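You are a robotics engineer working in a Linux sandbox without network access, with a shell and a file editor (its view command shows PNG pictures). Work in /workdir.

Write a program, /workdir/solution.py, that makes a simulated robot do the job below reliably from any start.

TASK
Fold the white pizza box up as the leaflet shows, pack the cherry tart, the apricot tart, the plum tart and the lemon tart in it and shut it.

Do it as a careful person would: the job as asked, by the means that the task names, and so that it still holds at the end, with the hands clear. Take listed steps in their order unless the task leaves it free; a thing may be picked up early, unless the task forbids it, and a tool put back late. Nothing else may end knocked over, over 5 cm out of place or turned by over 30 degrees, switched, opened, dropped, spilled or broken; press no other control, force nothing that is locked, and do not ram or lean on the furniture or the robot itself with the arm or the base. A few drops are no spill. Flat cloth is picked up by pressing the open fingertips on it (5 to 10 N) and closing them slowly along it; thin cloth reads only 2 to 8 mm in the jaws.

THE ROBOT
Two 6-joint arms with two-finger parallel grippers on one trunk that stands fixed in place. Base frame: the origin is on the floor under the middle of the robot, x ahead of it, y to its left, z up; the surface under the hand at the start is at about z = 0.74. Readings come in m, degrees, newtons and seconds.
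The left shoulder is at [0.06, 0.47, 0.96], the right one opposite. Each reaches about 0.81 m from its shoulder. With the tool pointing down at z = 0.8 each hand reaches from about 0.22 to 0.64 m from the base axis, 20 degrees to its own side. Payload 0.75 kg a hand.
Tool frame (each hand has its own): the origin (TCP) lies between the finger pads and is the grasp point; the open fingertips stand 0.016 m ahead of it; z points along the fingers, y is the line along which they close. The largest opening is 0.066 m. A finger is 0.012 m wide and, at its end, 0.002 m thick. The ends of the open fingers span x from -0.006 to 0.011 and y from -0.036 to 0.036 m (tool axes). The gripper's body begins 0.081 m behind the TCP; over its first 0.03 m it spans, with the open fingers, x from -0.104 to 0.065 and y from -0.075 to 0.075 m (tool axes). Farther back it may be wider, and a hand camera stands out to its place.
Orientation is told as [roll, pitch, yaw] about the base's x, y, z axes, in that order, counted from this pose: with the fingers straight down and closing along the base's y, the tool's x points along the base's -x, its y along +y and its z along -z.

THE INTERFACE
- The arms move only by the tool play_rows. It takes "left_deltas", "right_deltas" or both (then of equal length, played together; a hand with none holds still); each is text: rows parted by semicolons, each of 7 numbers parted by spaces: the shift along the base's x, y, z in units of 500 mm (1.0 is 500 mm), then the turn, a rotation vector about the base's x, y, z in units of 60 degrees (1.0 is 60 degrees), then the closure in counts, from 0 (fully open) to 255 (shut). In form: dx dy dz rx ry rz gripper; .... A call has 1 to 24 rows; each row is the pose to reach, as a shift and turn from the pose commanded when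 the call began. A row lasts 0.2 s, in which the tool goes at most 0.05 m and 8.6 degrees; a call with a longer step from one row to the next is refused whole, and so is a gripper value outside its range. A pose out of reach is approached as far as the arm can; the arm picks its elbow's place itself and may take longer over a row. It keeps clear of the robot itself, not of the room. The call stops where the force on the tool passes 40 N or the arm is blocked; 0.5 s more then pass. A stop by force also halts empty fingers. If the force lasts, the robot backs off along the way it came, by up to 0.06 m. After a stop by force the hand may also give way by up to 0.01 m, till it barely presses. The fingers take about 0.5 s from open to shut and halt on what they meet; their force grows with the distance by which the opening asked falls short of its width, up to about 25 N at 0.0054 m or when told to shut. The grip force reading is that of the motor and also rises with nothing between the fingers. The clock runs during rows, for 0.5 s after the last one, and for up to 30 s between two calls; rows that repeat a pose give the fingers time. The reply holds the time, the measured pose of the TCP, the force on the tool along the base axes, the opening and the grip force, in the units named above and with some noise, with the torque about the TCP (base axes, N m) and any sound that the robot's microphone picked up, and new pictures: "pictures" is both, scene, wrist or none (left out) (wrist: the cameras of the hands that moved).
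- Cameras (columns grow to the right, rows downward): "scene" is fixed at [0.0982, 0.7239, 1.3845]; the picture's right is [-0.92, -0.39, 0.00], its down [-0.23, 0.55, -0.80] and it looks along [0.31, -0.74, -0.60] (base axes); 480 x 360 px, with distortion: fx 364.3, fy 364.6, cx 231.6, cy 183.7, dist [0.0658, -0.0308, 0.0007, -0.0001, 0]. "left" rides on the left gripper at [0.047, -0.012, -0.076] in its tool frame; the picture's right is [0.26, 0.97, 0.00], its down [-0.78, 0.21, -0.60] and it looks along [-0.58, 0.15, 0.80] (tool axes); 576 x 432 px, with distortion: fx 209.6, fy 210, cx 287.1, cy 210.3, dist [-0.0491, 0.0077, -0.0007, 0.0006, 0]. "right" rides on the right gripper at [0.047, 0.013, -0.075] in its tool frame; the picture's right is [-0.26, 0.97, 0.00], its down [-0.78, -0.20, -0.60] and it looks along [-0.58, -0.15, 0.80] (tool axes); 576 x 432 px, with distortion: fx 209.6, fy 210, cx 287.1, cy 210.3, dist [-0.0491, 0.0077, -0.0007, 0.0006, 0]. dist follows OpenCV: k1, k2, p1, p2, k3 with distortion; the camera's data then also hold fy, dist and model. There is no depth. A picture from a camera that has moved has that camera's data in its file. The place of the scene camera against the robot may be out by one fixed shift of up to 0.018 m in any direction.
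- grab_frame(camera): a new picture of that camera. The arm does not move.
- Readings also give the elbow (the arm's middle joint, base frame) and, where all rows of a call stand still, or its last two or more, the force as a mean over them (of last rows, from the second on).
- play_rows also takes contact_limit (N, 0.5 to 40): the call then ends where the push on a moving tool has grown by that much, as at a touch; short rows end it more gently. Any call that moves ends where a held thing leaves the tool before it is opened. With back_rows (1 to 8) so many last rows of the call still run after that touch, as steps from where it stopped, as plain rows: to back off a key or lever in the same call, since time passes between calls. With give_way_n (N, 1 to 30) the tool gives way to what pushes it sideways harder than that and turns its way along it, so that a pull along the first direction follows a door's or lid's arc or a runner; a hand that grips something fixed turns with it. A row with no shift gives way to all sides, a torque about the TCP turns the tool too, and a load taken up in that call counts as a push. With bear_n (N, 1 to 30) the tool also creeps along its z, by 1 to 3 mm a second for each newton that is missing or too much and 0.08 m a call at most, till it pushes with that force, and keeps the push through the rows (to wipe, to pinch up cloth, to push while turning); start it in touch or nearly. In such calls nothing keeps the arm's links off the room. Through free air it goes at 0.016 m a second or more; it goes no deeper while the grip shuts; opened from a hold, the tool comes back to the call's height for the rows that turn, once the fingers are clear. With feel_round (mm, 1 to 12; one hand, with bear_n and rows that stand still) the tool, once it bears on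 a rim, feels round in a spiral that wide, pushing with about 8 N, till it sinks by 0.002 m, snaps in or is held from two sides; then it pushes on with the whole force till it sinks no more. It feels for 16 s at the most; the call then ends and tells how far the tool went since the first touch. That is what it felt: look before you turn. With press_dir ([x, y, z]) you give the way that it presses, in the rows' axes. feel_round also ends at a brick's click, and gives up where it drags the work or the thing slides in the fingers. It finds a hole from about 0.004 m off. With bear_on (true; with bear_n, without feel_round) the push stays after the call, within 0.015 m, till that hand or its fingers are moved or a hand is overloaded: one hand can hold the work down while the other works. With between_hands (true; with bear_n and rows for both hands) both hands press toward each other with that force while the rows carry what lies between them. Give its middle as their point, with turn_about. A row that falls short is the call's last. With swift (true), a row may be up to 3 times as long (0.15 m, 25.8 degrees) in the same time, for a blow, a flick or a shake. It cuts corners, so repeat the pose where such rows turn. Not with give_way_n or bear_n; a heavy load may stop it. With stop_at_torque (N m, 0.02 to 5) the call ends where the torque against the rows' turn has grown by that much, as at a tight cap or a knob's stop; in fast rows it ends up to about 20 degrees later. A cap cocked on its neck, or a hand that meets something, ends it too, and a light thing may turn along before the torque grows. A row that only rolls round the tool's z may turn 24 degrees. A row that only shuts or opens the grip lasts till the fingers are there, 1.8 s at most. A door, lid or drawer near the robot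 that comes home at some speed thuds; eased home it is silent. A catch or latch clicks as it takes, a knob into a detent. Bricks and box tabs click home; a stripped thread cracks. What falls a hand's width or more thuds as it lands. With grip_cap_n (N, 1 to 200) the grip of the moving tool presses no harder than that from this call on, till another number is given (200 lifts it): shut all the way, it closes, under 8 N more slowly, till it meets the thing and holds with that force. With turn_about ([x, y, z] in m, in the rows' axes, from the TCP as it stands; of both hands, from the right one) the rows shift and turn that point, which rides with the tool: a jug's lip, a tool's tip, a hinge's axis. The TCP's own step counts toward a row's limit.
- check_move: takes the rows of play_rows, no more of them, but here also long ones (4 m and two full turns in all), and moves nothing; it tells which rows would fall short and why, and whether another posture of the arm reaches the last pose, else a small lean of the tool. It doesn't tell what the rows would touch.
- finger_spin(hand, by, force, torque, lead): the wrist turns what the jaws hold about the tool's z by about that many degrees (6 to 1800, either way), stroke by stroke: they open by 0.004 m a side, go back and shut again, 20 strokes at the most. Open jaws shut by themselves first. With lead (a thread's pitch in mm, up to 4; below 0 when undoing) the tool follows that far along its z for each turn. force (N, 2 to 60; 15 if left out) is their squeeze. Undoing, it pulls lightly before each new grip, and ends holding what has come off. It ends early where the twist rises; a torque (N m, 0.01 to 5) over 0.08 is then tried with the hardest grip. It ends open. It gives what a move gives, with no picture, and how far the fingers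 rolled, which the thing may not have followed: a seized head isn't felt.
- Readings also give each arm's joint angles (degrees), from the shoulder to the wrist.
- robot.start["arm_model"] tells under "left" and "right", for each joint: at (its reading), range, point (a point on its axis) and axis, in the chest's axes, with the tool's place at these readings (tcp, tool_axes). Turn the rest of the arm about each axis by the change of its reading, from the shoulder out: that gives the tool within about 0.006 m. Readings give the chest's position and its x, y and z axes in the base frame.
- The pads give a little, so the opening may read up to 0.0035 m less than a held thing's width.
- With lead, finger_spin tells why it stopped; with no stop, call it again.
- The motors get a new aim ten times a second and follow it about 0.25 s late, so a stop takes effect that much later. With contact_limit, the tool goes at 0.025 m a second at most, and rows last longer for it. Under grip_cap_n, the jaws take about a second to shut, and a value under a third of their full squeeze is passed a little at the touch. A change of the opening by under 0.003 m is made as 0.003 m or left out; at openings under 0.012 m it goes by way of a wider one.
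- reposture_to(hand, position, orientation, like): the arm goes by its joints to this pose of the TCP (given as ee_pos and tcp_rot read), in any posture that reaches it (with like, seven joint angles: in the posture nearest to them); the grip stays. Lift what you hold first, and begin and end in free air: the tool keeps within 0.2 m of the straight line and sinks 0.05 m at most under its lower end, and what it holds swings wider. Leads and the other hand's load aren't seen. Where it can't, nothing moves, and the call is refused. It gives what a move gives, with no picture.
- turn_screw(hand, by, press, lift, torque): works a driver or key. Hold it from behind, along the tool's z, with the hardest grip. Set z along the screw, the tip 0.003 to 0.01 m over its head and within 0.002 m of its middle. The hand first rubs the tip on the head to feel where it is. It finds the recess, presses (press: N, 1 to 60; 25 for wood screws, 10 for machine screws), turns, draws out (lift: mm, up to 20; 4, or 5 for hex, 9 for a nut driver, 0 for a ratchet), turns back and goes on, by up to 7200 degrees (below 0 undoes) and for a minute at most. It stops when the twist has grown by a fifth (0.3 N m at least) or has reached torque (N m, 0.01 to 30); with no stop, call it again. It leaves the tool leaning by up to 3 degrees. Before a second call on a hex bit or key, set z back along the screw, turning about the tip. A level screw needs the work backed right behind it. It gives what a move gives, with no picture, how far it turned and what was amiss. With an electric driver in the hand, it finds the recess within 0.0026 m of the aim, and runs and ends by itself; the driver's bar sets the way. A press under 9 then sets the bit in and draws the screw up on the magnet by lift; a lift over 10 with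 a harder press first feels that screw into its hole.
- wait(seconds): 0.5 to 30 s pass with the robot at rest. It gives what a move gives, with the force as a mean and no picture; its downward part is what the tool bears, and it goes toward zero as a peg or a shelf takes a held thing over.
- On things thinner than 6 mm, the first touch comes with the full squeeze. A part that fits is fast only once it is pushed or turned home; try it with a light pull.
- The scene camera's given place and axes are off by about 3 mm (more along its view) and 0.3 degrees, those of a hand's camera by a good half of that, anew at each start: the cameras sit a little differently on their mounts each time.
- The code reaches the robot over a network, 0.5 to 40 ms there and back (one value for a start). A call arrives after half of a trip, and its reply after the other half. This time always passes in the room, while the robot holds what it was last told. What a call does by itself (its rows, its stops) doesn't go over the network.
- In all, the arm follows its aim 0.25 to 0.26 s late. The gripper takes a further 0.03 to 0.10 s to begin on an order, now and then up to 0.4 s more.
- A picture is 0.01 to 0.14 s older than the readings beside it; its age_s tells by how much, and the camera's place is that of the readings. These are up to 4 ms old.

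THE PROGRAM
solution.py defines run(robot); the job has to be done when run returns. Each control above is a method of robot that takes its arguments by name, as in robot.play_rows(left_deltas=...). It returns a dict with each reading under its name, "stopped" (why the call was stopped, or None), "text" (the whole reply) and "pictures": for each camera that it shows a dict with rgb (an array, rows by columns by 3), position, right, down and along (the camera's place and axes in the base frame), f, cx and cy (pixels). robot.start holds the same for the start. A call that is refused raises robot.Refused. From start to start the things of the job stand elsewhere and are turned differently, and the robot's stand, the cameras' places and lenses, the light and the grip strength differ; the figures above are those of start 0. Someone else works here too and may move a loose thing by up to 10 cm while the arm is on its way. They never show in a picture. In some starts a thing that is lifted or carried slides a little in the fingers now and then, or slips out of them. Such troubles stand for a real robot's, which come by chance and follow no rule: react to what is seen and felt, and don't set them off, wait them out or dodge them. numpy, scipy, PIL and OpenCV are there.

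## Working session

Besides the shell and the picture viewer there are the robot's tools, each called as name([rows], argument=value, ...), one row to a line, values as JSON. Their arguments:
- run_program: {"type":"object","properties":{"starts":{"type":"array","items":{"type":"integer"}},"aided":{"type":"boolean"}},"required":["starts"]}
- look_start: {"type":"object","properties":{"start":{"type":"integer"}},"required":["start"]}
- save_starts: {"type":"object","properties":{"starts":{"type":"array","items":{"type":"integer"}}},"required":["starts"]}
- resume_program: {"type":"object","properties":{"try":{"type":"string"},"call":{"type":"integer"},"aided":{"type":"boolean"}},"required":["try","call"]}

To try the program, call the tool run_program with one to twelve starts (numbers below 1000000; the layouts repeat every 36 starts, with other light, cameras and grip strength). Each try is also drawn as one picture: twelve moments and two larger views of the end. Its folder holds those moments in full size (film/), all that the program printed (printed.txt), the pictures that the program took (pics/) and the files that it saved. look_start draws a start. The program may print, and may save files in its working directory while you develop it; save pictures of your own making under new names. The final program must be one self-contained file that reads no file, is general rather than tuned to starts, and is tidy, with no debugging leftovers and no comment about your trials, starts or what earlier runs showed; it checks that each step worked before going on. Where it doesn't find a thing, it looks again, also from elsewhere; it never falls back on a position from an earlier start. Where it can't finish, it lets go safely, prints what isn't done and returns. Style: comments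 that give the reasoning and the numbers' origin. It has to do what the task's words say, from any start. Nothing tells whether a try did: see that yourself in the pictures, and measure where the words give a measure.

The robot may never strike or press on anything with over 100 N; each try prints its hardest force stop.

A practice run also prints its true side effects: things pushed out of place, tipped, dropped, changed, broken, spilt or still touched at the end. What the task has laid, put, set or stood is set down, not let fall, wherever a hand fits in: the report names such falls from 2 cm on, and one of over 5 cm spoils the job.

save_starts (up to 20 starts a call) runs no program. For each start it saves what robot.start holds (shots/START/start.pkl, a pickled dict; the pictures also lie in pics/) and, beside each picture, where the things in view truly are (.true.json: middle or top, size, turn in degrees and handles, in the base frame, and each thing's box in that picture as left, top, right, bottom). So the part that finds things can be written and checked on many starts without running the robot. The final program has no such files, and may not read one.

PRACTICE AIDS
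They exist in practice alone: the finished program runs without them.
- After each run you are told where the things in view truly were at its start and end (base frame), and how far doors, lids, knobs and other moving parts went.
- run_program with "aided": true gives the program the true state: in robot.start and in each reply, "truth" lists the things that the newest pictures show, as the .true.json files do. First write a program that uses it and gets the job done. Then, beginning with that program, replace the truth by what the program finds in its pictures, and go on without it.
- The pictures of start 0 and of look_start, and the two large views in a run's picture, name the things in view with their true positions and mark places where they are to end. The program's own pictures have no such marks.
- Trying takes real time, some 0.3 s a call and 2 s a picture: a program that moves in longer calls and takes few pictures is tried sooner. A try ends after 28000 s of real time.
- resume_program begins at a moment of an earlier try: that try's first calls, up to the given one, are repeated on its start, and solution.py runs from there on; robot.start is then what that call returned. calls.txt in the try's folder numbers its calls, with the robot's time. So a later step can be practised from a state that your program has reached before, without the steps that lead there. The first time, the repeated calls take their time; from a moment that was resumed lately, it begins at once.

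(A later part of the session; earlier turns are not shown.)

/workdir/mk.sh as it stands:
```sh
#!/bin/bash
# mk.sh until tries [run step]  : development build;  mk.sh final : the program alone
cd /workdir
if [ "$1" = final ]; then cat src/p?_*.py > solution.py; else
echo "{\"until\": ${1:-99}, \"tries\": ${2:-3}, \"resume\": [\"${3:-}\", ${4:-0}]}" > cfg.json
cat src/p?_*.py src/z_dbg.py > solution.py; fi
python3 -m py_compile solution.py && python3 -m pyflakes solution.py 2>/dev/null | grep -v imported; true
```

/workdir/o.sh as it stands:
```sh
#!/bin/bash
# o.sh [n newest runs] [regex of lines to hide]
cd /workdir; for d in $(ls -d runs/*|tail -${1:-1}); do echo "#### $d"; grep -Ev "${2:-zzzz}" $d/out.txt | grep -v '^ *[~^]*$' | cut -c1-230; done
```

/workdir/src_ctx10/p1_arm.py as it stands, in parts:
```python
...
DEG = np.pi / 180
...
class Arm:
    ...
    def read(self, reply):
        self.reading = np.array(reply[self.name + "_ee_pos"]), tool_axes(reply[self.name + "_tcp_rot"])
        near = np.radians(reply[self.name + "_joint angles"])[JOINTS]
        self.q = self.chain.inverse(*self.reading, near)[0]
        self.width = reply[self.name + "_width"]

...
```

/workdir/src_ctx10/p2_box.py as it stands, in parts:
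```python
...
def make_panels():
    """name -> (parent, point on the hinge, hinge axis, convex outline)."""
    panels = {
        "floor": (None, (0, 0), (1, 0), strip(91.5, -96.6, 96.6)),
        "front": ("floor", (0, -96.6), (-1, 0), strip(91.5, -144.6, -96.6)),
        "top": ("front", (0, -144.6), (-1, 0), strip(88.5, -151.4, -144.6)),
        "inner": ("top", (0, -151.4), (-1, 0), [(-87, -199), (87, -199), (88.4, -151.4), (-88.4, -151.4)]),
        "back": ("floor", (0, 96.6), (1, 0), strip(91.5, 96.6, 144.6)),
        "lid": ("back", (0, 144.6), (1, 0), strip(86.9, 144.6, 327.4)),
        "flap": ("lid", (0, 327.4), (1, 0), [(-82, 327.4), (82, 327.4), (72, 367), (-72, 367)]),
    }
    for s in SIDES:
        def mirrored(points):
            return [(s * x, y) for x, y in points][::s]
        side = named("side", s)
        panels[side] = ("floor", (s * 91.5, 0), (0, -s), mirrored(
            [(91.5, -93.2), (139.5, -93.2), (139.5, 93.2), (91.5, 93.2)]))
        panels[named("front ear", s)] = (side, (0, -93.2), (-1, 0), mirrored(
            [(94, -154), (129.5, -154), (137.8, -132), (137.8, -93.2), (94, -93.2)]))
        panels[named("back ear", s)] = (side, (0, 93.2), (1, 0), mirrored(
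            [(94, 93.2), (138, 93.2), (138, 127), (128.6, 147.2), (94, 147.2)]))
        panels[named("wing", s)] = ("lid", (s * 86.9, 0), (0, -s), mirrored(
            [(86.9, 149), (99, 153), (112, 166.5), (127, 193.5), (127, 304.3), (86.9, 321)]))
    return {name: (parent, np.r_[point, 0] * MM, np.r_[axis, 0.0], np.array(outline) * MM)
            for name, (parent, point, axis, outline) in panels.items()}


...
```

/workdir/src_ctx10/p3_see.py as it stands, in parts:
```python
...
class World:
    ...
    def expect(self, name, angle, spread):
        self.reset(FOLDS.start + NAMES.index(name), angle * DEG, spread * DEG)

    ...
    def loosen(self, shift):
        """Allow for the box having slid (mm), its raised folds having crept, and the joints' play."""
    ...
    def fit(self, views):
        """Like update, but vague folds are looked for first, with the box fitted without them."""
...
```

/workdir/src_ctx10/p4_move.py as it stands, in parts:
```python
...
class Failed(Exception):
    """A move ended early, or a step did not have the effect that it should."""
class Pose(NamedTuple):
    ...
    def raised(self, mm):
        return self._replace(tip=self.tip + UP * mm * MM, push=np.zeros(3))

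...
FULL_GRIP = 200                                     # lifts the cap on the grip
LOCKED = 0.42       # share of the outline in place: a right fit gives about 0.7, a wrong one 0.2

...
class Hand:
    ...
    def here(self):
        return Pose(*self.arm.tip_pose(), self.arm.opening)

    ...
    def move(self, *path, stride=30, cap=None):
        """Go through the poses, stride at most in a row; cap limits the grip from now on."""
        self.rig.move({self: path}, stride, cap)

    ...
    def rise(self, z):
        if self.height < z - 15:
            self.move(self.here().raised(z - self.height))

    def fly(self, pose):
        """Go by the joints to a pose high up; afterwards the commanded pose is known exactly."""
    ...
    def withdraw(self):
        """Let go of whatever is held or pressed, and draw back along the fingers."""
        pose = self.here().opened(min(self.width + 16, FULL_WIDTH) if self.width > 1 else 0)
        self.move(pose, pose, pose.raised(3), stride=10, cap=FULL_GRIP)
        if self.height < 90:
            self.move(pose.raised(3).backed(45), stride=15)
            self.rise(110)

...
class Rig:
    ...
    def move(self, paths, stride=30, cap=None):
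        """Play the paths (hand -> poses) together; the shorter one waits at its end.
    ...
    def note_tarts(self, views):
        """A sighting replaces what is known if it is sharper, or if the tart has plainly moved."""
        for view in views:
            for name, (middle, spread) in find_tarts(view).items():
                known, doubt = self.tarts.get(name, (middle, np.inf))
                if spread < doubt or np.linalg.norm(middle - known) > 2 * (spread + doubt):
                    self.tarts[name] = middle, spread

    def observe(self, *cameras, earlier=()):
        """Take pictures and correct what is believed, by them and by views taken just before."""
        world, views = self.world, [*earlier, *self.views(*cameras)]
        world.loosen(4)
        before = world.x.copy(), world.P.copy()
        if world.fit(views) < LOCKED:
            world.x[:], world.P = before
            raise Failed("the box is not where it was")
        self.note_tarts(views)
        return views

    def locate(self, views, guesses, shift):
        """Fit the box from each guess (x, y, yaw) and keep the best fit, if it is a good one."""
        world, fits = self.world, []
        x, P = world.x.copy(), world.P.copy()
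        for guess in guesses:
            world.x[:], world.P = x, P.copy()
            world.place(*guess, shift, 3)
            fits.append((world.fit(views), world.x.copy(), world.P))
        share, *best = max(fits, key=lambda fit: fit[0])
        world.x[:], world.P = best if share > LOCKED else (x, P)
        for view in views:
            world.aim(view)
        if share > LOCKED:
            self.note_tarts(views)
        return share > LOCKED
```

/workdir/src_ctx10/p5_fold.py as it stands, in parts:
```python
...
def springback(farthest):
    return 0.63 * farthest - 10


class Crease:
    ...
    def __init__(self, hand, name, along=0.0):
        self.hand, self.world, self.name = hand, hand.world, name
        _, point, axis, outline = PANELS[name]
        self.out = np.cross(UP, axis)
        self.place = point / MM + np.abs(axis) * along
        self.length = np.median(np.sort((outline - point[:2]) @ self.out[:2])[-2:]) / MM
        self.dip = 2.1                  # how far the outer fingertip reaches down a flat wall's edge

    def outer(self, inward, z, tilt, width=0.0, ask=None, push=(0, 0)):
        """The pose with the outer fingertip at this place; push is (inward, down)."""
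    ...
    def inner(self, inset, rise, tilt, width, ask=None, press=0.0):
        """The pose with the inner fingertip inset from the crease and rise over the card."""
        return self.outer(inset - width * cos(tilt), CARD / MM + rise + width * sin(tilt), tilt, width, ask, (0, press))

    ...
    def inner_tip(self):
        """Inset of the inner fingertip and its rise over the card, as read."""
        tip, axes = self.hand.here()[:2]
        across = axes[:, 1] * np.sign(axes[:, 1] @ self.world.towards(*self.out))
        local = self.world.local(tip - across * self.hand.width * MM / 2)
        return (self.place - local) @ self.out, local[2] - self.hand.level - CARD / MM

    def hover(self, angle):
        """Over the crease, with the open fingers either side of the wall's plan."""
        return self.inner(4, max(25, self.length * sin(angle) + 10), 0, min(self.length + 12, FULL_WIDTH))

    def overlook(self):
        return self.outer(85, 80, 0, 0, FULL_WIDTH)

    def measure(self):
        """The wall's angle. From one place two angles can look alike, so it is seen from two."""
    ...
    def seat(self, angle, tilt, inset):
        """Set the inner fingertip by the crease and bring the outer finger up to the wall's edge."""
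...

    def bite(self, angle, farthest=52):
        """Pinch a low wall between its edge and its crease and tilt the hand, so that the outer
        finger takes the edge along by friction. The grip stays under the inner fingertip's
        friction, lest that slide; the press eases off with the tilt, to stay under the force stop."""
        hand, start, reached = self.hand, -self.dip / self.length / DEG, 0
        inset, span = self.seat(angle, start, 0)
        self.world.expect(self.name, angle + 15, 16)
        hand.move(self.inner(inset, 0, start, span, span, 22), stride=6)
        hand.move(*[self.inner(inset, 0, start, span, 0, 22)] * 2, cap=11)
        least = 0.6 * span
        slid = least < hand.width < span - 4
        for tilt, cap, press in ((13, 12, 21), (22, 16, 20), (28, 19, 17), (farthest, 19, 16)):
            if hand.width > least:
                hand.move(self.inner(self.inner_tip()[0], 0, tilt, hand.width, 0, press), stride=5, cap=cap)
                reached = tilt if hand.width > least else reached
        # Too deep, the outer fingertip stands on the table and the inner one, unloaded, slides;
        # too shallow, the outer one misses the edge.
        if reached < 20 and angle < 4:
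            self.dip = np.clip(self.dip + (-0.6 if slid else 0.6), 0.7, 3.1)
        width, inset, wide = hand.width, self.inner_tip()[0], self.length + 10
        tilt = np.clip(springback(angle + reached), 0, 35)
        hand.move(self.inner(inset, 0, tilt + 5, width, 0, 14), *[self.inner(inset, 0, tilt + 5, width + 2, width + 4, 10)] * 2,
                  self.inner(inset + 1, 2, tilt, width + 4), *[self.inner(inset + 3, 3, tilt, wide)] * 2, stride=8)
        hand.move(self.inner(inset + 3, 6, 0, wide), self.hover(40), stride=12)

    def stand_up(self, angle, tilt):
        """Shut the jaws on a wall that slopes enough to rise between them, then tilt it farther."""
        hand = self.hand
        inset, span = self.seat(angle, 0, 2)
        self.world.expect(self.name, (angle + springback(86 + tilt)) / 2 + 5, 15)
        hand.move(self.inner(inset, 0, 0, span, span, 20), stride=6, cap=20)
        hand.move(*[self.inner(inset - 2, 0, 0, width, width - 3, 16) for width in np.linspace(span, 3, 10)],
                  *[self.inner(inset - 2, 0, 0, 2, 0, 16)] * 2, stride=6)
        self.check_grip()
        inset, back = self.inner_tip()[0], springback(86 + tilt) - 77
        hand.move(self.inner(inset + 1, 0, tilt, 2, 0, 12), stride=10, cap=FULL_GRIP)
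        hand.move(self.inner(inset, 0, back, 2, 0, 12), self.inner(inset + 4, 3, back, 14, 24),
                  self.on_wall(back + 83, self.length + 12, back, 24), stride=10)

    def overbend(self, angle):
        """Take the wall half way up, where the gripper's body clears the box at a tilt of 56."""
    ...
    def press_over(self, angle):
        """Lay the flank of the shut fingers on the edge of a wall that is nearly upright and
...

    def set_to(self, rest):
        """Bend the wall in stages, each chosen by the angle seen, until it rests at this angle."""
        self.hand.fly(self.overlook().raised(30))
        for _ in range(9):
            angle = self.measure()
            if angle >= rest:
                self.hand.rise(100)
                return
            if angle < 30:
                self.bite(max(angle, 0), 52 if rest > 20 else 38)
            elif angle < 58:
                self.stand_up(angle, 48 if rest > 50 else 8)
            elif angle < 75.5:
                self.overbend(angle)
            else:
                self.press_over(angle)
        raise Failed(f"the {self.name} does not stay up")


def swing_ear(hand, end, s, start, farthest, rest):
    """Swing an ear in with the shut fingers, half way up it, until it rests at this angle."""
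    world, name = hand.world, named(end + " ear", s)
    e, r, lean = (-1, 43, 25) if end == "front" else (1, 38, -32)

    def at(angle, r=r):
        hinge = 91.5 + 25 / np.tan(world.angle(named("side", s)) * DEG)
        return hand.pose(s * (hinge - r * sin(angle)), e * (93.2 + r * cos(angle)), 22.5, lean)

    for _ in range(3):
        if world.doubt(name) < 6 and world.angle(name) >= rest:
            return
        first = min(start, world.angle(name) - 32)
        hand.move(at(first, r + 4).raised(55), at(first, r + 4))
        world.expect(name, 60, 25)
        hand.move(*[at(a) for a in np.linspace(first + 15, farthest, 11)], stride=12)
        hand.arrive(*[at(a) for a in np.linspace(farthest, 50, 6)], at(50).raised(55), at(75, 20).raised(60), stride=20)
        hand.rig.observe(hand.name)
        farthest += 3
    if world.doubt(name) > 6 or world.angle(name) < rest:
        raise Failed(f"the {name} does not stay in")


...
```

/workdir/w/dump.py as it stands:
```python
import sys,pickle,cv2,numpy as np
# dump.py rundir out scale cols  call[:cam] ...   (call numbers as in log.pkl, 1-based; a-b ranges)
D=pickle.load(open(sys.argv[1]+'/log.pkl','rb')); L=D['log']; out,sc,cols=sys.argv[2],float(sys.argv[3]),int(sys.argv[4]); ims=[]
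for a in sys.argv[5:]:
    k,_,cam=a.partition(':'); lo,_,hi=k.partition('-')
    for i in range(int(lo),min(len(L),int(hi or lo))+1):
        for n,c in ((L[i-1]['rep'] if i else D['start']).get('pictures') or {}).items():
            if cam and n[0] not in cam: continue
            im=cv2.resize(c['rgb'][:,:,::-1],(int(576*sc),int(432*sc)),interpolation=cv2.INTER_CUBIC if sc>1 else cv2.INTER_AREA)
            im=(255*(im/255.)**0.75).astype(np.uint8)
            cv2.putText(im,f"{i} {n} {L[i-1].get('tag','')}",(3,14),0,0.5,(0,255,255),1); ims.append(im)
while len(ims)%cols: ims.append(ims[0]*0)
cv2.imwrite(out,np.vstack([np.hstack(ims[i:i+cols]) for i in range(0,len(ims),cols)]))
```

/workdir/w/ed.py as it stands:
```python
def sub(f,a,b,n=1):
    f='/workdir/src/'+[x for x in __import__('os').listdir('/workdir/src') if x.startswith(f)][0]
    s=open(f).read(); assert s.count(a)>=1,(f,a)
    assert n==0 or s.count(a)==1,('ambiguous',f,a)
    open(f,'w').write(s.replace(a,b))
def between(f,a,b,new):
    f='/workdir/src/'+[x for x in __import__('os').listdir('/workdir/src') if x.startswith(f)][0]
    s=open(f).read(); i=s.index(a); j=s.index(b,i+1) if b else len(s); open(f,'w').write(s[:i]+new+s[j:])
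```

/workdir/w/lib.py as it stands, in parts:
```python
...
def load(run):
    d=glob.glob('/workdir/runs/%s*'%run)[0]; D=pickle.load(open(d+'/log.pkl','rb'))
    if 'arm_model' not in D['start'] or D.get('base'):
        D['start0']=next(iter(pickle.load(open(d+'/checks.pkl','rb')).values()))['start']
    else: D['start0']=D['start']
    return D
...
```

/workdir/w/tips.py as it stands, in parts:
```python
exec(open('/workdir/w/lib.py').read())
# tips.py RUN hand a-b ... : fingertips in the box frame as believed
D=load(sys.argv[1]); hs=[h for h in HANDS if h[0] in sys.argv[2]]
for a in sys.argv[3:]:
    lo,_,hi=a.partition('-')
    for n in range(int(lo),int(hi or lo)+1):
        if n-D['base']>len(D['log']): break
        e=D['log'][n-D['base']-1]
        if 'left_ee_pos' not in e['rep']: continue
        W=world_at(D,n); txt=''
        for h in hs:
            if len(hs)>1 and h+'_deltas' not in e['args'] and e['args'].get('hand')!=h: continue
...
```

```bash
cd /workdir; cat > w/e1.py <<'EOF'
exec(open('w/ed.py').read())
between('p5', '    def bite(self', '    def stand_up(self', '''    def bite(self, angle, farthest=52):
        """Pinch a low wall between its edge and its crease and tilt the hand, so that the outer
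        finger takes the edge along by friction. The grip stays under the inner fingertip's
        friction, lest that slide; the press eases off with the tilt, to stay under the force stop."""
        hand, start, press = self.hand, -self.dip / self.length / DEG, self.press
        inset, span = self.seat(angle, start, -2)
        self.world.expect(self.name, angle + 15, 16)
        hand.move(self.inner(inset, 0, start, span, span, press), stride=6)
        hand.move(*[self.inner(inset, 0, start, span, 0, press)] * 2, cap=10)
        least = 0.6 * span
        slid = least < hand.width < span - 4
        if hand.width > least:
            hand.move(self.inner(self.inner_tip()[0], 0, 18, hand.width, 0, press), stride=6, cap=11)
        if hand.width > least:
            hand.move(*[self.inner(self.inner_tip()[0], 0, tilt, hand.width, 0, press - 3) for tilt in (28, farthest)], stride=7, cap=15)
        elif angle < 4:
            # Too deep, the outer fingertip stands on the table and the inner one, unloaded,
            # slides; too shallow, the outer one misses the edge.
            self.dip = np.clip(self.dip + (-0.6 if slid else 0.6), 0.7, 3.1)
        if hand.width < least:
            return hand.move(hand.here(), hand.here().raised(60), stride=12)
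        width, inset, wide = hand.width, self.inner_tip()[0], self.length + 10
        tilt = min(springback(angle + farthest), 35)
        hand.move(self.inner(inset, 0, tilt + 5, width, 0, 12), *[self.inner(inset, 0, tilt + 5, width + 2, width + 4, 9)] * 2,
                  self.inner(inset + 1, 2, tilt, width + 4), *[self.inner(inset + 3, 3, tilt, wide)] * 2, stride=8)
        hand.move(self.inner(inset + 3, 6, 0, wide), self.hover(40), stride=12)

''')
sub('p5', '''reaches down a flat wall's edge
''', '''reaches down a flat wall's edge
        self.press = 19                 # N on the inner fingertip; the joints' friction reads as up to 20 more
''')
sub('p5', '''        hand.move(self.inner(inset, 0, 0, span, span, 20), stride=6, cap=20)
        hand.move(*[self.inner(inset - 2, 0, 0, width, width - 3, 16) for width in np.linspace(span, 3, 10)],
                  *[self.inner(inset - 2, 0, 0, 2, 0, 16)] * 2, stride=6)''', '''        hand.move(self.inner(inset, 0, 0, span, span, self.press), stride=6, cap=20)
        hand.move(*[self.inner(inset - 2, 0, 0, width, width - 3, self.press - 3) for width in np.linspace(span, 3, 10)],
                  *[self.inner(inset - 2, 0, 0, 2, 0, self.press - 3)] * 2, stride=6)''')
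between('p5', '    def set_to(self', 'def swing_ear', '''    def set_to(self, rest):
        """Bend the wall in stages, each chosen by the angle seen, until it rests at this angle."""
        hand = self.hand
        hand.fly(self.overlook().raised(30))
        for _ in range(10):
            angle = self.measure()
            if angle >= rest:
                return hand.rise(100)
            try:
                if angle < 30:
                    self.bite(max(angle, 0), 52 if rest > 20 else 38)
                elif angle < 58:
                    self.stand_up(angle, 48 if rest > 50 else 8)
                elif angle < 75.5:
                    self.overbend(angle)
                else:
                    self.press_over(angle)
            except Failed as trouble:
                print(f"While bending the {self.name}: {trouble}.")
                if "force" in str(trouble):
                    self.press = max(self.press - 2, 13)
                hand.withdraw()
                hand.fly(self.overlook().raised(30))
        raise Failed(f"the {self.name} does not stay up")


''')
sub('p4', 'LOCKED = 0.42       # share of the outline in place: a right fit gives about 0.7, a wrong one 0.2', 'LOCKED = 0.36       # share of the outline in place: a right fit gives about 0.6, a wrong one 0.2')
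between('p4', '        world.loosen(4)', '    def locate(self', '''        x, P = world.x.copy(), world.P.copy()
        for shift in (4, 12):
            world.loosen(shift)
            if world.fit(views) > LOCKED:
                self.note_tarts(views)
                return views
            world.x[:], world.P = x, P.copy()
        raise Failed("the box is not where it was")

''')
sub('p2', '[(94, -154), (129.5, -154),', '[(94, -153.3), (129.5, -153.3),')
EOF
python3 w/e1.py; ./mk.sh 99 2 092 7; python3 w/mock.py 53 8 2>&1 | tail -8
```

```text
   (7, 'crease_top', 'r') [ 71.  34. 133.]
   (7, 'roll_over', 'r') [ 88.  31. 151.]
   (7, 'lock', 'r') [ 90.  50. 161.]
   (7, 'press_home', 'r') [ 87.  56. 167.]
   (7, 'unhold', 'l') [ 71.  51. 155.]
   (11, 'swing_ear', 'l') [ 56.  30. 169.]
   (13, 'pack', 'l') [ 51.  57. 451.]
   (13, 'put', 'l') [ 52.  54. 452.]
```

resume_program(try="092_start8", call=233, aided=true)

```text
start 8: the program ran to its end; ended at 474 s after 64 calls; force stops 1, the hardest at 40 N; side effects: none; picture: runs/093_start8/film.png
truly, at the start (base frame, m): white pizza box middle [0.41, -0.125, 0.741], turned -2.0 degrees; cherry tart middle [0.361, 0.388, 0.751], turned -47.0 degrees; white pizza box inside top [0.41, -0.123, 0.743], turned -2.0 degrees; apricot tart middle [0.45, -0.415, 0.751], turned 57.0 degrees; plum tart middle [0.538, 0.393, 0.751], turned 169.0 degrees; lemon tart middle [0.56, -0.455, 0.751], turned -56.0 degrees; white pizza box inner wall middle [0.403, -0.3, 0.741], turned to 0.0 degrees (shut 90.0, open 0.0); white pizza box wall top middle [0.404, -0.273, 0.741], turned to -0.0 degrees (shut 90.0, open 0.0); white pizza box front wall middle [0.405, -0.246, 0.741], turned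 to -0.0 degrees (shut 90.0, open 0.0); white pizza box right front ear middle [0.52, -0.252, 0.741], turned to -0.0 degrees (shut 90.0, open 0.0); white pizza box left front ear middle [0.289, -0.243, 0.741], turned to -0.0 degrees (shut 90.0, open 0.0); white pizza box left back ear middle [0.299, -0.001, 0.741], turned to 0.0 degrees (shut 90.0, open 0.0); white pizza box left lid wing middle [0.313, 0.118, 0.741], turned to 0.0 degrees (shut 90.0, open 0.0); white pizza box back wall middle [0.414, -0.004, 0.741], turned to -0.0 degrees (shut 90.0, open 0.0); white pizza box lid middle [0.418, 0.111, 0.741], turned to 0.0 degrees (shut 90.0, open 0.0); white pizza box right side middle [0.525, -0.129, 0.741], turned to 0.0 degrees (shut 90.0, open 0.0)
truly, at the end (base frame, m): white pizza box middle [0.419, -0.063, 0.741], turned -5.0 degrees; cherry tart middle [0.361, 0.388, 0.751], turned -47.0 degrees; white pizza box inside top [0.419, -0.061, 0.743], turned -5.0 degrees; apricot tart middle [0.45, -0.415, 0.751], turned 57.0 degrees; plum tart middle [0.538, 0.393, 0.751], turned 169.0 degrees; lemon tart middle [0.56, -0.455, 0.751], turned -56.0 degrees; white pizza box inner wall middle [0.405, -0.224, 0.783], turned to 15.8 degrees (shut 90.0, open 0.0); white pizza box wall top middle [0.406, -0.206, 0.762], turned to 11.8 degrees (shut 90.0, open 0.0); white pizza box right back ear middle [0.502, 0.031, 0.772], turned to 73.2 degrees (shut 90.0, open 0.0); white pizza box left back ear middle [0.353, 0.044, 0.772], turned to 73.9 degrees (shut 90.0, open 0.0); white pizza box front wall middle [0.408, -0.181, 0.751], turned to 23.1 degrees (shut 90.0, open 0.0); white pizza box back wall middle [0.429, 0.057, 0.741], turned to 0.0 degrees (shut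 90.0, open 0.0); white pizza box right front ear middle [0.482, -0.169, 0.773], turned to 76.5 degrees (shut 90.0, open 0.0); white pizza box left front ear middle [0.339, -0.157, 0.773], turned to 75.0 degrees (shut 90.0, open 0.0); white pizza box right side middle [0.517, -0.071, 0.764], turned to 71.3 degrees (shut 90.0, open 0.0); white pizza box left side middle [0.32, -0.055, 0.765], turned to 72.6 degrees (shut 90.0, open 0.0)
truly, parts that move: white pizza box inner wall turns from 90 (shut) to 0 (open) degrees: 0 at the start, -0.1 to 37.2 on the way, 15.8 at the end; white pizza box wall top turns from 90 (shut) to 0 (open) degrees: -0 at the start, -0.1 to 28.5 on the way, 11.8 at the end; white pizza box front wall turns from 90 (shut) to 0 (open) degrees: -0 at the start, -0.2 to 53.3 on the way, 23.1 at the end; white pizza box right front ear turns from 90 (shut) to 0 (open) degrees: -0 at the start, -7.8 to 147.7 on the way, 76.5 at the end; white pizza box left front ear turns from 90 (shut) to 0 (open) degrees: -0 at the start, -8.8 to 145.2 on the way, 75 at the end; white pizza box left back ear turns from 90 (shut) to 0 (open) degrees: 0 at the start, -8.9 to 144.1 on the way, 73.9 at the end; white pizza box left lid wing turns from 90 (shut) to 0 (open) degrees: 0 at the start, 0 to 0.4 on the way, 0.3 at the end; white pizza box back wall turns from 90 (shut) to 0 (open) degrees: -0 at the start, -0.3 to 1.2 on the way, 0 at the end
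```

```bash
cd /workdir; ./o.sh 1; python3 w/tips.py 093 r 240-285 | cut -c1-160
```

```text
#### runs/093_start8
== STEP 7 folding and locking the front wall call 233 t374 real 0 level 0.0 1.4
239   measure/observe rr q0.65 box 411 -55 -6.4 err -3.3 9.4 -0.4 play 0.14
253   measure/observe rr q0.63 box 411 -54 -6.4 err -2.9 9.9 -0.4 inner=13.9~1(14.7) play 0.17
258   crease_top/observe r q0.26 box 412 -50 -6.7 err -2.4 14.1 -0.7 play 0.21
258   crease_top/observe r q0.42 box 415 -49 -6.7 err 0.9 15.2 -0.7 play 0.18
264 STOPPED ['fold_front', 'crease_top'] stopped in row 10 (right hand): the force on the tool passed its limit at 40 N (the readings are from after th
While folding and locking the front wall: stopped in row 10 (right hand): the force on the tool passed its limit at 40 N (the readings are from after the stop); the commanded pose is now the measured one.
278   <module>/find_box_again slr q0.73 box 412 -54 -5.3 err -4.2 8.7 -0.3 front=17.2~2(16.4) top=13.9~3(9.0) inner=10.9~4(14.9) play 0.12
278   <module>/find_box_again slr q0.72 box 412 -56 -5.3 err -3.8 7.4 -0.3 front=18.1~2(16.4) top=13.4~3(9.0) inner=10.2~4(14.9) play 0.14
286   crease_top/observe r q0.42 box 412 -54 -5.1 err -3.8 10.1 -0.1 top=13.8~4(9.0) inner=10.5~3(14.9) play 0.08
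While folding and locking the front wall: the front is not between the fingers.
GAVE UP
240 seat  r (   0.5 -206.5  11.9) (   0.8 -146.5  14.1) w60.1 z[0 2] F[-2 -2  0] miss[ 0.7 -2.3 -2.2] L1.4 
241 seat  r (  -0.5 -205.6   1.7) (  -1.2 -146.2   4.0) w59.5 z[0 2] F[-1  0  9] miss[-0.8 -1.7 -0.3] L1.4 
242 seat  r (  -0.7 -197.3   2.2) (  -0.8 -150.5   4.1) w46.8 z[0 2] F[-7 -6  6] miss[-0.8  0.3  0.1] L1.2 
243 bite  r (  -0.7 -197.2   1.8) (  -0.8 -150.4   3.8) w46.8 z[0 2] F[-7 -5 18] miss[-0.7 -0.5 -0.2] L1.2 
244 bite  r (  -0.6 -197.2   1.6) (  -0.7 -150.4   3.7) w46.8 z[0 3] F[ 0  0 21] miss[-0.7 -0.5 -0.4] L1.2 
245 bite  r (  -0.5 -193.8  18.2) (  -0.8 -149.8   3.9) w46.2 z[ -1 -18] F[-4 -4 21] miss[-0.6  0.8 -0.2] L1.2 
246 bite  r (  -0.3 -186.0  30.8) (  -0.3 -152.3   4.4) w42.8 z[ -1 -38] F[-13 -19  16] miss[-0.3 -1.1 -0.6] L1.2 
247 bite  r (   1.3 -202.5  20.8) (   1.3 -146.0   6.7) w58.3 z[  0 -14] F[ 4  6 -2] miss[ 1.4  3.  -0.2] L1.2 
248 bite  r (   2.5 -202.7  43.4) (   2.3 -144.4  43.7) w58.3 z[0 0] F[ 5  5 -4] miss[ 2.4  3.6 -1.1] L1.2 
249 measure  r (   0.7 -203.8  61.1) (   0.5 -145.5  61.2) w58.3 z[0 0] F[-2 -1 -3] miss[ 0.6  2.6 -0.5] L1.2 
250 measure  r (   0.5  -99.1  80.2) (   0.5  -33.1  80.5) w66.0 z[0 0] F[ -8 -12  -2] miss[ 0.5  0.4 -0.8] L1.2 
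252 measure  r (   1.4 -205.0  62.0) (   1.5 -145.8  62.1) w59.2 z[0 0] F[ 8  7 -1] miss[1.4 1.9 0.4] L1.2 
254 rise  r (   3.5 -203.4 103.9) (   3.3 -144.2 104.3) w59.2 z[0 0] F[ 4  3 -1] miss[2.3 2.  2.9] L1.2 
255 fly  r (   1.6 -220.2 112.0) (   1.3 -161.0 112.1) w59.2 z[0 0] F[11 10 -4] miss[  0.7 -14.9   9.9] L1.2 
256 crease_top  r (  -0.4 -217.1  71.1) (  -0.5 -188.8  81.3) w30.1 z[ 0 20] F[ 3  1 -1] miss[-0.4 -0.5 -0.2] L1.2 
257 crease_top  r (   2.0 -210.9  23.0) (   1.9 -193.7  47.6) w30.1 z[ 0 55] F[ 3  1 -2] miss[2.  1.7 1.8] L1.2 
259 crease_top  r (  -2.4 -210.4   6.1) (  -2.2 -193.2  30.8) w30.1 z[ 0 55] F[-4 -2  0] miss[-2.3  0.2 -1. ] L1.2 
260 crease_top  r (   4.3 -190.6   5.9) (   4.3 -173.5  30.7) w30.1 z[ 0 55] F[ 3  0 -2] miss[ 2.4  0.1 -1. ] L1.2 
261 crease_top  r (   0.1 -151.8  19.0) (   0.2 -133.0  43.3) w30.7 z[ 0 52] F[ 3 -5 -6] miss[ 0.9 -2.9 -1.8] L1.2 
262 crease_top  r (  -1.4 -140.0  17.6) (  -1.4 -129.6  30.2) w16.4 z[ 0 50] F[ 3 -1 -6] miss[-0.6 -0.1 -1.8] L1.2 
263 crease_top  r (  -1.1 -136.0  23.1) (  -1.1 -134.2  25.2) w2.8 z[ 0 51] F[-1  2 -5] miss[-1.1  4.7  3.6] L1.2 
264 crease_top  r (  -0.2 -136.7  27.4) (  -0.2 -128.5  29.4) w8.4 z[ 0 13] F[5 4 8] miss[-0.2 11.  22.2] L1.2 stopped in row 10 (right hand)
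265 withdraw  r (   9.9 -141.3  34.0) (  10.0 -117.6  40.2) w24.5 z[ 2 15] F[ 1  0 -5] miss[10.1  3.2  5.7] L1.2 
266 withdraw  r (   8.9 -150.2  79.2) (   9.0 -126.5  85.4) w24.5 z[ 2 15] F[-2 -3 -4] miss[8.9 4.5 7.1] L1.2 
267 rise  r (  17.3 -144.1 117.0) (  17.6 -120.9 123.9) w24.2 z[ 4 16] F[-1  0 -2] miss[8.5 5.8 9.3] L1.2 
268 withdraw  r (  17.5 -143.9 117.2) (  17.8 -120.7 124.2) w24.2 z[ 4 17] F[-2 -1 -1] miss[8.7 6.1 9.5] L1.2 
269 withdraw  r (  17.6 -143.8 117.4) (  18.0 -120.6 124.3) w24.2 z[ 4 17] F[-3 -1 -1] miss[8.9 6.2 9.6] L1.2 
270 rise  r (  17.7 -143.7 117.5) (  18.0 -120.5 124.4) w24.2 z[ 4 17] F[-1  0  0] miss[8.9 6.3 9.7] L1.2 
271 fly  r ( -12.0 -217.2 202.7) ( -28.1 -199.2 202.8) w24.2 z[11 10] F[11  9  0] miss[-29.1 -69.7  92.7] L1.2 
272 look_down  r (   2.1 -234.3 203.0) ( -41.5 -184.8 202.7) w66.0 z[11 10] F[2 0 4] miss[0.3 0.5 1.6] L1.2 
273 rise  r (   2.0 -234.3 202.8) ( -41.6 -184.8 202.5) w66.0 z[11 10] F[1 1 3] miss[-0.1 -0.  -0.2] L1.2 
274 fly  r (   1.9 -234.2 202.7) ( -41.7 -184.7 202.4) w66.0 z[11 10] F[1 1 2] miss[-0.2  0.1 -0.3] L1.2 
275 look_down  r (   1.9 -234.3 202.6) ( -41.7 -184.8 202.3) w66.0 z[11 10] F[1 0 2] miss[-0.2 -0.  -0.4] L1.2 
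279 fly  r (  -1.3 -227.3 201.4) ( -43.9 -176.9 201.3) w66.0 z[11  9] F[0 0 2] miss[-0.4  0.1 -0.6] L1.2 
280 hold  r (  -1.3 -227.3 201.3) ( -43.9 -176.9 201.2) w66.0 z[11  9] F[0 0 1] miss[-0.4  0.1 -0.7] L1.2 
281 hold  r (  -1.3 -227.3 201.2) ( -43.9 -176.9 201.1) w66.0 z[11  9] F[0 0 2] miss[-0.4  0.1 -0.8] L1.2 
282 hold  r (  -1.3 -227.3 201.2) ( -43.9 -176.9 201.1) w66.0 z[11  9] F[1 0 1] miss[-0.4  0.1 -0.8] L1.2 
283 fly  r (  -0.3 -225.7 109.2) (  -0.2 -159.7 109.0) w66.0 z[-1  0] F[-11  -9  -1] miss[ 21.4   9.8 -93.7] L1.2 
284 crease_top  r (   0.1 -217.6  71.0) (  -0.1 -189.4  81.4) w30.1 z[ 0 20] F[ 4  4 -2] miss[ 0.  -1.  -0.2] L1.2 
285 crease_top  r (   0.3 -213.8  19.5) (   0.4 -196.6  44.2) w30.1 z[ 0 55] F[-5  0  0] miss[ 0.3 -1.2 -1.7] L1.2 
```

```bash
cd /workdir; cat w/ov.py; cat w/lib.py; python3 w/ov.py 093 1.5 2 258@257 258
```

```text
exec(open('/workdir/w/lib.py').read())
# ov.py RUN scale cols call[@statecall] ... : marks drawn with the state logged after the fit
D=load(sys.argv[1]); sc=float(sys.argv[2]); cols=int(sys.argv[3]); ims=[]
for a in sys.argv[4:]:
    n,_,m=a.partition('@'); n=int(n); W=world_at(D,n); i=n-D['base']
    k=int(m)-D['base']-1 if m else next(k for k in range(i,len(D['log'])) if D['log'][k]['name']!='grab_frame')
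    W.x[:]=D['log'][k]['state']['x']
    for v in views_at(D,W,n):
        im=draw(W,v,sc); im=cv2.resize(im,(int(576*sc),int(432*sc))); cv2.putText(im,a,(3,14),0,0.5,(0,255,255),1); ims.append(im)
while len(ims)%cols: ims.append(ims[0]*0)
cv2.imwrite('/workdir/w/a.png',np.vstack([np.hstack(ims[i:i+cols]) for i in range(0,len(ims),cols)]))
import glob,pickle,json,time,sys
src=''.join(open(f).read() for f in sorted(glob.glob('/workdir/src/p[1-6]_*.py')))
exec(compile(src,'parts','exec'))
np.set_printoptions(precision=2, suppress=True, linewidth=200)
def shot(s):
    S=pickle.load(open(f'/workdir/shots/{s}/start.pkl','rb')); T={}
    for f in glob.glob(f'/workdir/shots/{s}/pics/*.true.json'):
        for t in json.load(open(f))['things']: T[t['name']]=t
    return S,T
def load(run):
    d=glob.glob('/workdir/runs/%s*'%run)[0]; D=pickle.load(open(d+'/log.pkl','rb'))
    if 'arm_model' not in D['start'] or D.get('base'):
        D['start0']=next(iter(pickle.load(open(d+'/checks.pkl','rb')).values()))['start']
    else: D['start0']=D['start']
    return D
def world_at(D,n):
    """World with the state that was logged at absolute call n, and arms as last read."""
    L=D['log']; i=n-D.get('base',0)-1
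    W=World(D['start0']); st=L[i]['state']; W.x[:]=st['x']
    if st['P'] is not None: W.P=st['P'].astype(float); W.P=(W.P+W.P.T)/2+1e-12*np.eye(len(W.P))
    rep=next((e['rep'] for e in L[i::-1] if 'left_ee_pos' in e['rep']),D['start'])
    for h,a in W.arms.items(): a.read(rep)
    return W
def views_at(D,W,*ns):
    return [W.view(k,p) for n in ns for k,p in D['log'][n-D.get('base',0)-1]['rep']['pictures'].items()]
def draw(W,v,sc=2,frames=None):
    im=(255*(np.clip(v.rgb,0,255)/255)**0.75).astype(np.uint8)[:,:,::-1]; im=cv2.resize(im,None,fx=sc,fy=sc,interpolation=cv2.INTER_CUBIC)
    m=W.marks_in(v,frames or W.frames(),np.ones(len(MARK_PANEL),bool))
    for p,c,b,s in zip(m['pixels'],m['clear'],m['band'],m['sure']):
        cv2.circle(im,tuple(np.round((p+0.5)*sc-0.5).astype(int)),1,(0,255,0) if c else (0,128,255) if b else (255,0,255) if s else (255,128,0),-1)
    return im
```

View /workdir/w/a.png

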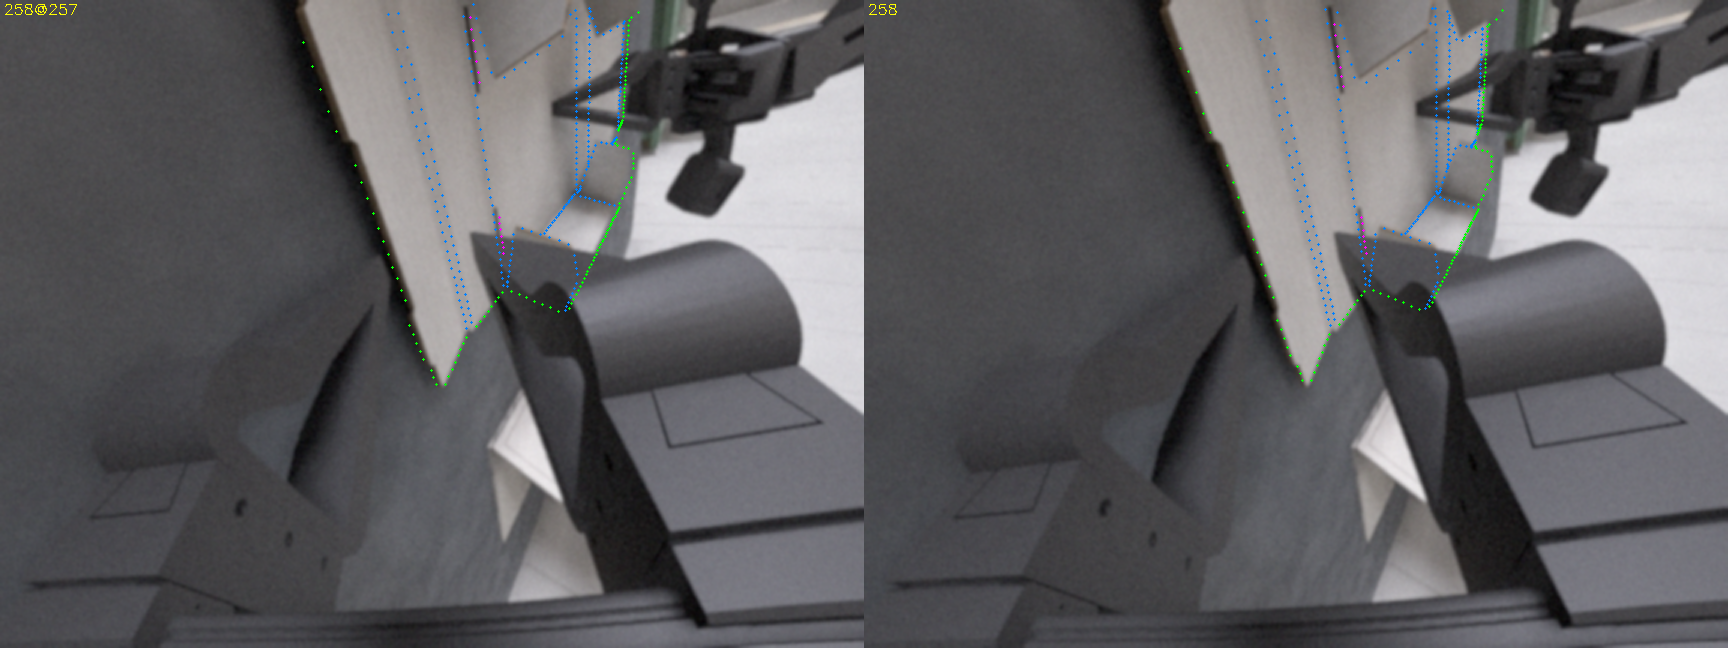

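```bash
cd /workdir; ls src/old | tr '\n' ' '; grep -l -i "fork" src/old/* | head; 
```

```text
(no output)
```

```bash
cd /workdir; python3 w/dump.py runs/093_start8 w/a.png 1 3 258 2>&1 | tail -1; python3 - <<'EOF'
import pickle,glob
D=pickle.load(open(glob.glob('/workdir/runs/093*/log.pkl')[0],'rb'))
for i,e in enumerate(D['log']):
    n=D['base']+i+1
    if 258<=n<=265 or 286<=n<=297:
        r=e['rep']; print(n,e['tag'],r.get('right_width'),r.get('right_finger_force'),r.get('right_moment'),'truth' in r and bool(r['truth']))
EOF
python3 w/tips.py 093 r 287-293 | cut -c1-160
```

```text
ValueError: need at least one array to concatenate
258 crease_top/observe None None None True
259 fold_front/crease_top 0.0301 0.0 [0.01, 0.05, 0.11] True
260 fold_front/crease_top 0.0301 0.1 [-0.04, 0.02, 0.06] True
261 fold_front/crease_top 0.0307 2.4 [0.2, 0.12, 0.19] True
262 fold_front/crease_top 0.0164 1.7 [0.07, 0.06, 0.19] True
263 fold_front/crease_top 0.0028 30.9 [0.7, 0.01, 0.09] True
264 fold_front/crease_top 0.0084 30.7 [0.09, 0.42, 0.28] True
265 let_go/withdraw 0.0245 0.3 [0.18, -0.36, -0.04] True
286 crease_top/observe None None None True
287 fold_front/crease_top 0.0301 0.0 [0.23, 0.03, -0.05] True
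288 fold_front/crease_top 0.0301 0.0 [-0.1, -0.02, 0.04] True
289 fold_front/crease_top 0.0298 0.1 [0.16, 0.13, 0.11] True
290 fold_front/crease_top 0.0158 0.4 [0.15, 0.03, 0.13] True
291 fold_front/crease_top 0.0 24.2 [0.44, 0.13, 0.29] True
292 let_go/withdraw 0.0 24.0 [0.08, 0.05, 0.09] True
293 let_go/withdraw 0.0 24.0 [-0.26, -0.12, -0.23] True
294 withdraw/rise 0.0 24.0 [-0.27, -0.15, -0.2] True
295 let_go/withdraw 0.0 24.2 [-0.21, -0.1, -0.18] True
296 let_go/withdraw 0.0 24.7 [-0.23, -0.17, -0.28] True
297 withdraw/rise 0.0 24.1 [-0.22, -0.16, -0.24] True
287 crease_top  r (  -1.4 -211.4   6.6) (  -1.2 -194.3  31.3) w30.1 z[ 0 55] F[-8 -2  1] miss[-1.3 -0.9 -0.5] L1.2 
288 crease_top  r (   1.4 -188.8   5.0) (   1.3 -171.6  29.7) w30.1 z[ 0 55] F[-3 -2  1] miss[ 0.3  1.1 -1.6] L1.2 
289 crease_top  r (   2.4 -148.3  23.3) (   2.4 -130.2  47.0) w29.8 z[ 0 53] F[ 1 -1 -1] miss[2.1 0.5 2.1] L1.2 
290 crease_top  r (   5.3 -147.3  24.0) (   5.2 -137.3  36.2) w15.8 z[ 1 51] F[ -7 -17  10] miss[ 6.4 -5.3  6.2] L1.2 
291 crease_top  r (   5.1 -145.7  20.4) (   5.1 -145.7  20.4) w0.0 z[ 1 50] F[ -1 -16   6] miss[ 9.4 -8.3  4.8] L1.2 
292 withdraw  r (   5.7 -146.1  22.6) (   5.7 -146.1  22.6) w0.0 z[ 2 51] F[ 0 -2 -2] miss[ 0.6 -0.4 -0.8] L1.2 
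293 withdraw  r (   4.9 -180.9  49.1) (   4.9 -180.9  49.1) w0.0 z[ 2 50] F[ 2  3 -5] miss[ 1.  -0.5 -2.9] L1.2 
```

```bash
cd /workdir; cat src/old/e35.py; sed -n '/== STEP/,$p' runs/056*/out.txt 2>/dev/null | head -0; tail -32 runs/056*/out.txt | cut -c1-220
```

```text
def experiment(P):
    rig = restore(P, '/workdir/runs/037_start8', 'ears'); W = rig.world
    rig.move(left=[(W.at(0, 220, 130), ylean(W, -30), 0)])
    c = Crease(rig, 'right', (0, -144.6), (0, -1), -1); c.level = 5.5
    c.move(c.pose(0, 66, 66, rise=80, inset=8), c.pose(0, 66, 66, rise=25, inset=8), stride=.03); rig.learn('right'); sync(rig, 'right')
    D = 7.5; L = 54.4 + D; t = -np.degrees(2.4 / L)
    c.move(c.pose(t, L, 66, inset=D, rise=8), c.pose(t, L, 66, inset=D), c.pose(t, L, 66, 6, D), stride=.004)
    c.level = c.inner_tip()[1]; crep(c, 'touch', False)
    c.move(*[c.pose(t, L, L, 6, D)] * 2)
    d = c.inner_tip()[0]
    c.move(c.pose(t, L, L, 20, d))
    c.move(*[c.pose(t, L, 0, 20, d)] * 5, grip_cap_n=10); crep(c, 'pinch', False)
    c.move(c.pose(20, c.width - 1.5, 0, 19, d), c.pose(35, c.width - 4, 0, 16, d), stride=.005); crep(c, 'a35')
    w = c.width
    c.move(c.pose(14, w + 3, 0, 10, d), c.pose(14, w + 3, 66, 4, d), c.pose(14, 66, 66, 0, d, 3), c.pose(0, 66, 66, 0, d, 60), stride=.01); crep(c, 'rest')
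    hold(rig, 'left', 0, 30, -30, 20); sync(rig, 'right', 'left')
    checkpoint(rig, 'bitten')
    F = Front(rig); F.bias[0] = -1.5
    rig.move(.02, right=[front_pose(W, -120, 70, -20, 30), front_pose(W, -116, 20, -55, 30)], grip_cap_n=200); rig.learn('right')
    F.go('low', [(-114, 6, -55, 30)], gain=(.8, .8))
    F.go('in', [(-112, 5, -55, 30), (-94, 5, -55, 30)], gain=(.8, .5))
    F.go('up', [(-75, 14, -55, 30, None, (1, -1.5)), (-52, 19, -52, 30, None, (2, -2))], gain=(.8, .5), pic=True)
    F.go('tips', [(-44, 17, -50, 16, None, (1, -2))], gain=(.8, .5), pic=True)
    F.go('clamp', [(-43.5, 17, -50, 2, 0, (0, -2))] * 3, gain=(0, 0), pic=True)
    checkpoint(rig, 'clamp'); print(F.bias)
    F.go('r-20', [(-46, 11, -20, 2, 0, (-1, 3))], gain=(0, 0))
    F.go('r10', [(-48.5, 5, 10, 2, 0, (0, 5))], gain=(0, 0))
    F.go('r35', [(-48.5, 4, 35, 2, 0, (0, 7))], gain=(0, 0), pic=True)
    F.go('back', [(-48.5, 4, -10, 2, 0, (0, 3))], gain=(0, 0))
    checkpoint(rig, 'creased')
    F.go('open', [(-48.5, 6, -10, 2, 20, (0, 0))] * 2 + [(-60, 80, -10, 2, 20, (0, 0))], gain=(0, 0))
3 sync q0.78 off [-1.2  6.4] yaw0.3 box(407.0 -63.0 741.0 y0.0 t0.0) top=1.0 ?side+=75.0 fe+=73.1 be+=73.6 wing+=0.3 ?side-=74.8 fe-=75.1 ?be-=75.2
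touch inset 7.6 z 5.1 w66.0 g 0.0 [-2.8 -3.4  3.5] | 
pinch inset 6.0 z 4.8 w60.8 g 8.7 [ 1.1  0.9 17.4] | 
a35 inset 3.3 z 6.4 w51.2 g 0.1 [-3.7 -2.5 13.4] | 9 a35 box(407.0 -62.0 742.0 y0.0 t0.0) top=5.5 inner=10.4 ?side+=75.0 fe+=73.1 be+=73.4 wing+=0.3 ?side-=74.8 fe-=75.0 ?be-=75.2
rest inset 6.6 z 64.4 w66.0 g 0.0 [ 6.9  6.8 -1.5] | 11 rest box(410.0 -55.0 742.0 y1.0 t0.0) top=4.5 inner=7.6 ?side+=75.0 fe+=73.0 be+=73.3 wing+=0.3 ?side-=74.8 fe-=74.9 be-=75.0
14 hold l tip [-0.1 31.1  5. ] lag [ 0.2  0.3 -0.2] F [-2.5  0.9 18.7] w0.0 q [46. 53. 71. 38. 40. 27.]
16 sync q0.67 off [-0.1  5.6] yaw0.9 box(410.0 -56.0 741.0 y1.0 t0.0) top=4.5 inner=7.6 side+=75.0 fe+=73.0 be+=73.3 ?wing+=0.3 side-=74.8 fe-=74.9 be-=75.0
CHECKPOINT bitten 16
low e [1.1 0.7] bias [-0.6  0.6] w30.1 [-0.6 -0.9 -1.8] g 0.1 | 19 low box(410.0 -56.0 741.0 y1.0 t0.0) top=4.5 inner=7.6 side+=75.0 fe+=73.0 be+=73.3 ?wing+=0.3 side-=74.8 fe-=74.9 be-=75.0
in e [ 0.5 -0.4] bias [-0.2  0.4] w30.1 [ 3.  -0.4 -2.3] g 0.4 | 21 in box(410.0 -56.0 741.0 y1.0 t0.0) top=4.6 inner=7.6 side+=75.0 fe+=73.0 be+=73.3 ?wing+=0.3 side-=74.8 fe-=74.9 be-=75.0
up e [3.3 1.9] bias [2.4 1.3] w30.7 [ 5.9 -3.9 -6.6] g 1.9 | 24 up box(410.0 -56.0 741.0 y1.0 t0.0) front=15.3 top=10.3 inner=12.3 side+=75.0 fe+=73.0 be+=73.3 ?wing+=0.3 side-=74.8 fe-=74.9 be-=75.0
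tips e [ 1.2 -0.1] bias [3.3 1.3] w16.1 [ 3.4 -3.4 -3.1] g 1.8 | 27 tips box(410.0 -56.0 741.0 y1.0 t0.0) front=22.2 top=8.8 inner=10.0 side+=75.0 fe+=73.0 be+=73.3 ?wing+=0.3 side-=74.8 fe-=74.9 be-=75.0
clamp e [-1.7 -3.5] bias [3.3 1.3] w2.5 [-1.  -3.5 -1.9] g 30.9 | 30 clamp box(410.0 -56.0 741.0 y1.0 t0.0) front=26.6 top=12.7 inner=7.0 side+=75.0 fe+=73.0 be+=73.3 ?wing+=0.3 side-=74.8 fe-=74.9 be-=75.0
CHECKPOINT clamp 30
[3.3 1.3]
r-20 e [ 1.  -2.2] bias [3.3 1.3] w3.4 [-2.4 -5.3  3.2] g 31.4 | 32 r-20 box(410.0 -55.0 741.0 y1.0 t0.0) front=15.8 top=53.8 inner=7.9 side+=75.0 fe+=73.0 be+=73.3 ?wing+=0.3 side-=74.8 fe-=74.9 be-=75.0
r10 e [ 0.4 -0.7] bias [3.3 1.3] w2.5 [ 0.7 -3.   3. ] g 30.7 | 34 r10 box(410.0 -55.0 741.0 y1.0 t0.0) front=3.1 top=95.0 inner=6.8 side+=75.0 fe+=73.0 be+=73.3 ?wing+=0.3 side-=74.8 fe-=74.9 be-=75.0
r35 e [-0.4 -0.7] bias [3.3 1.3] w2.5 [14.3 14.7  4.3] g 30.9 | 37 r35 box(410.0 -55.0 741.0 y1.0 t0.0) top=112.7 inner=14.3 side+=75.0 fe+=73.8 be+=73.3 ?wing+=0.3 side-=74.8 fe-=74.9 be-=75.0
back e [1.4 0. ] bias [3.3 1.3] w2.2 [9.3 1.6 3.2] g 31.2 | 39 back box(410.0 -55.0 741.0 y1.0 t0.0) top=75.9 inner=7.2 side+=75.0 fe+=73.7 be+=73.3 ?wing+=0.3 side-=74.8 fe-=74.9 be-=75.0
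CHECKPOINT creased 39
open e [ 3.8 -1.5] bias [3.3 1.3] w20.1 [ 6.4  4.7 -0.1] g 0.0 | 41 open box(410.0 -55.0 741.0 y1.0 t0.0) front=9.3 top=58.9 inner=7.7 side+=75.0 fe+=73.7 be+=73.3 ?wing+=0.3 side-=74.8 fe-=74.9 be-=75.0
```

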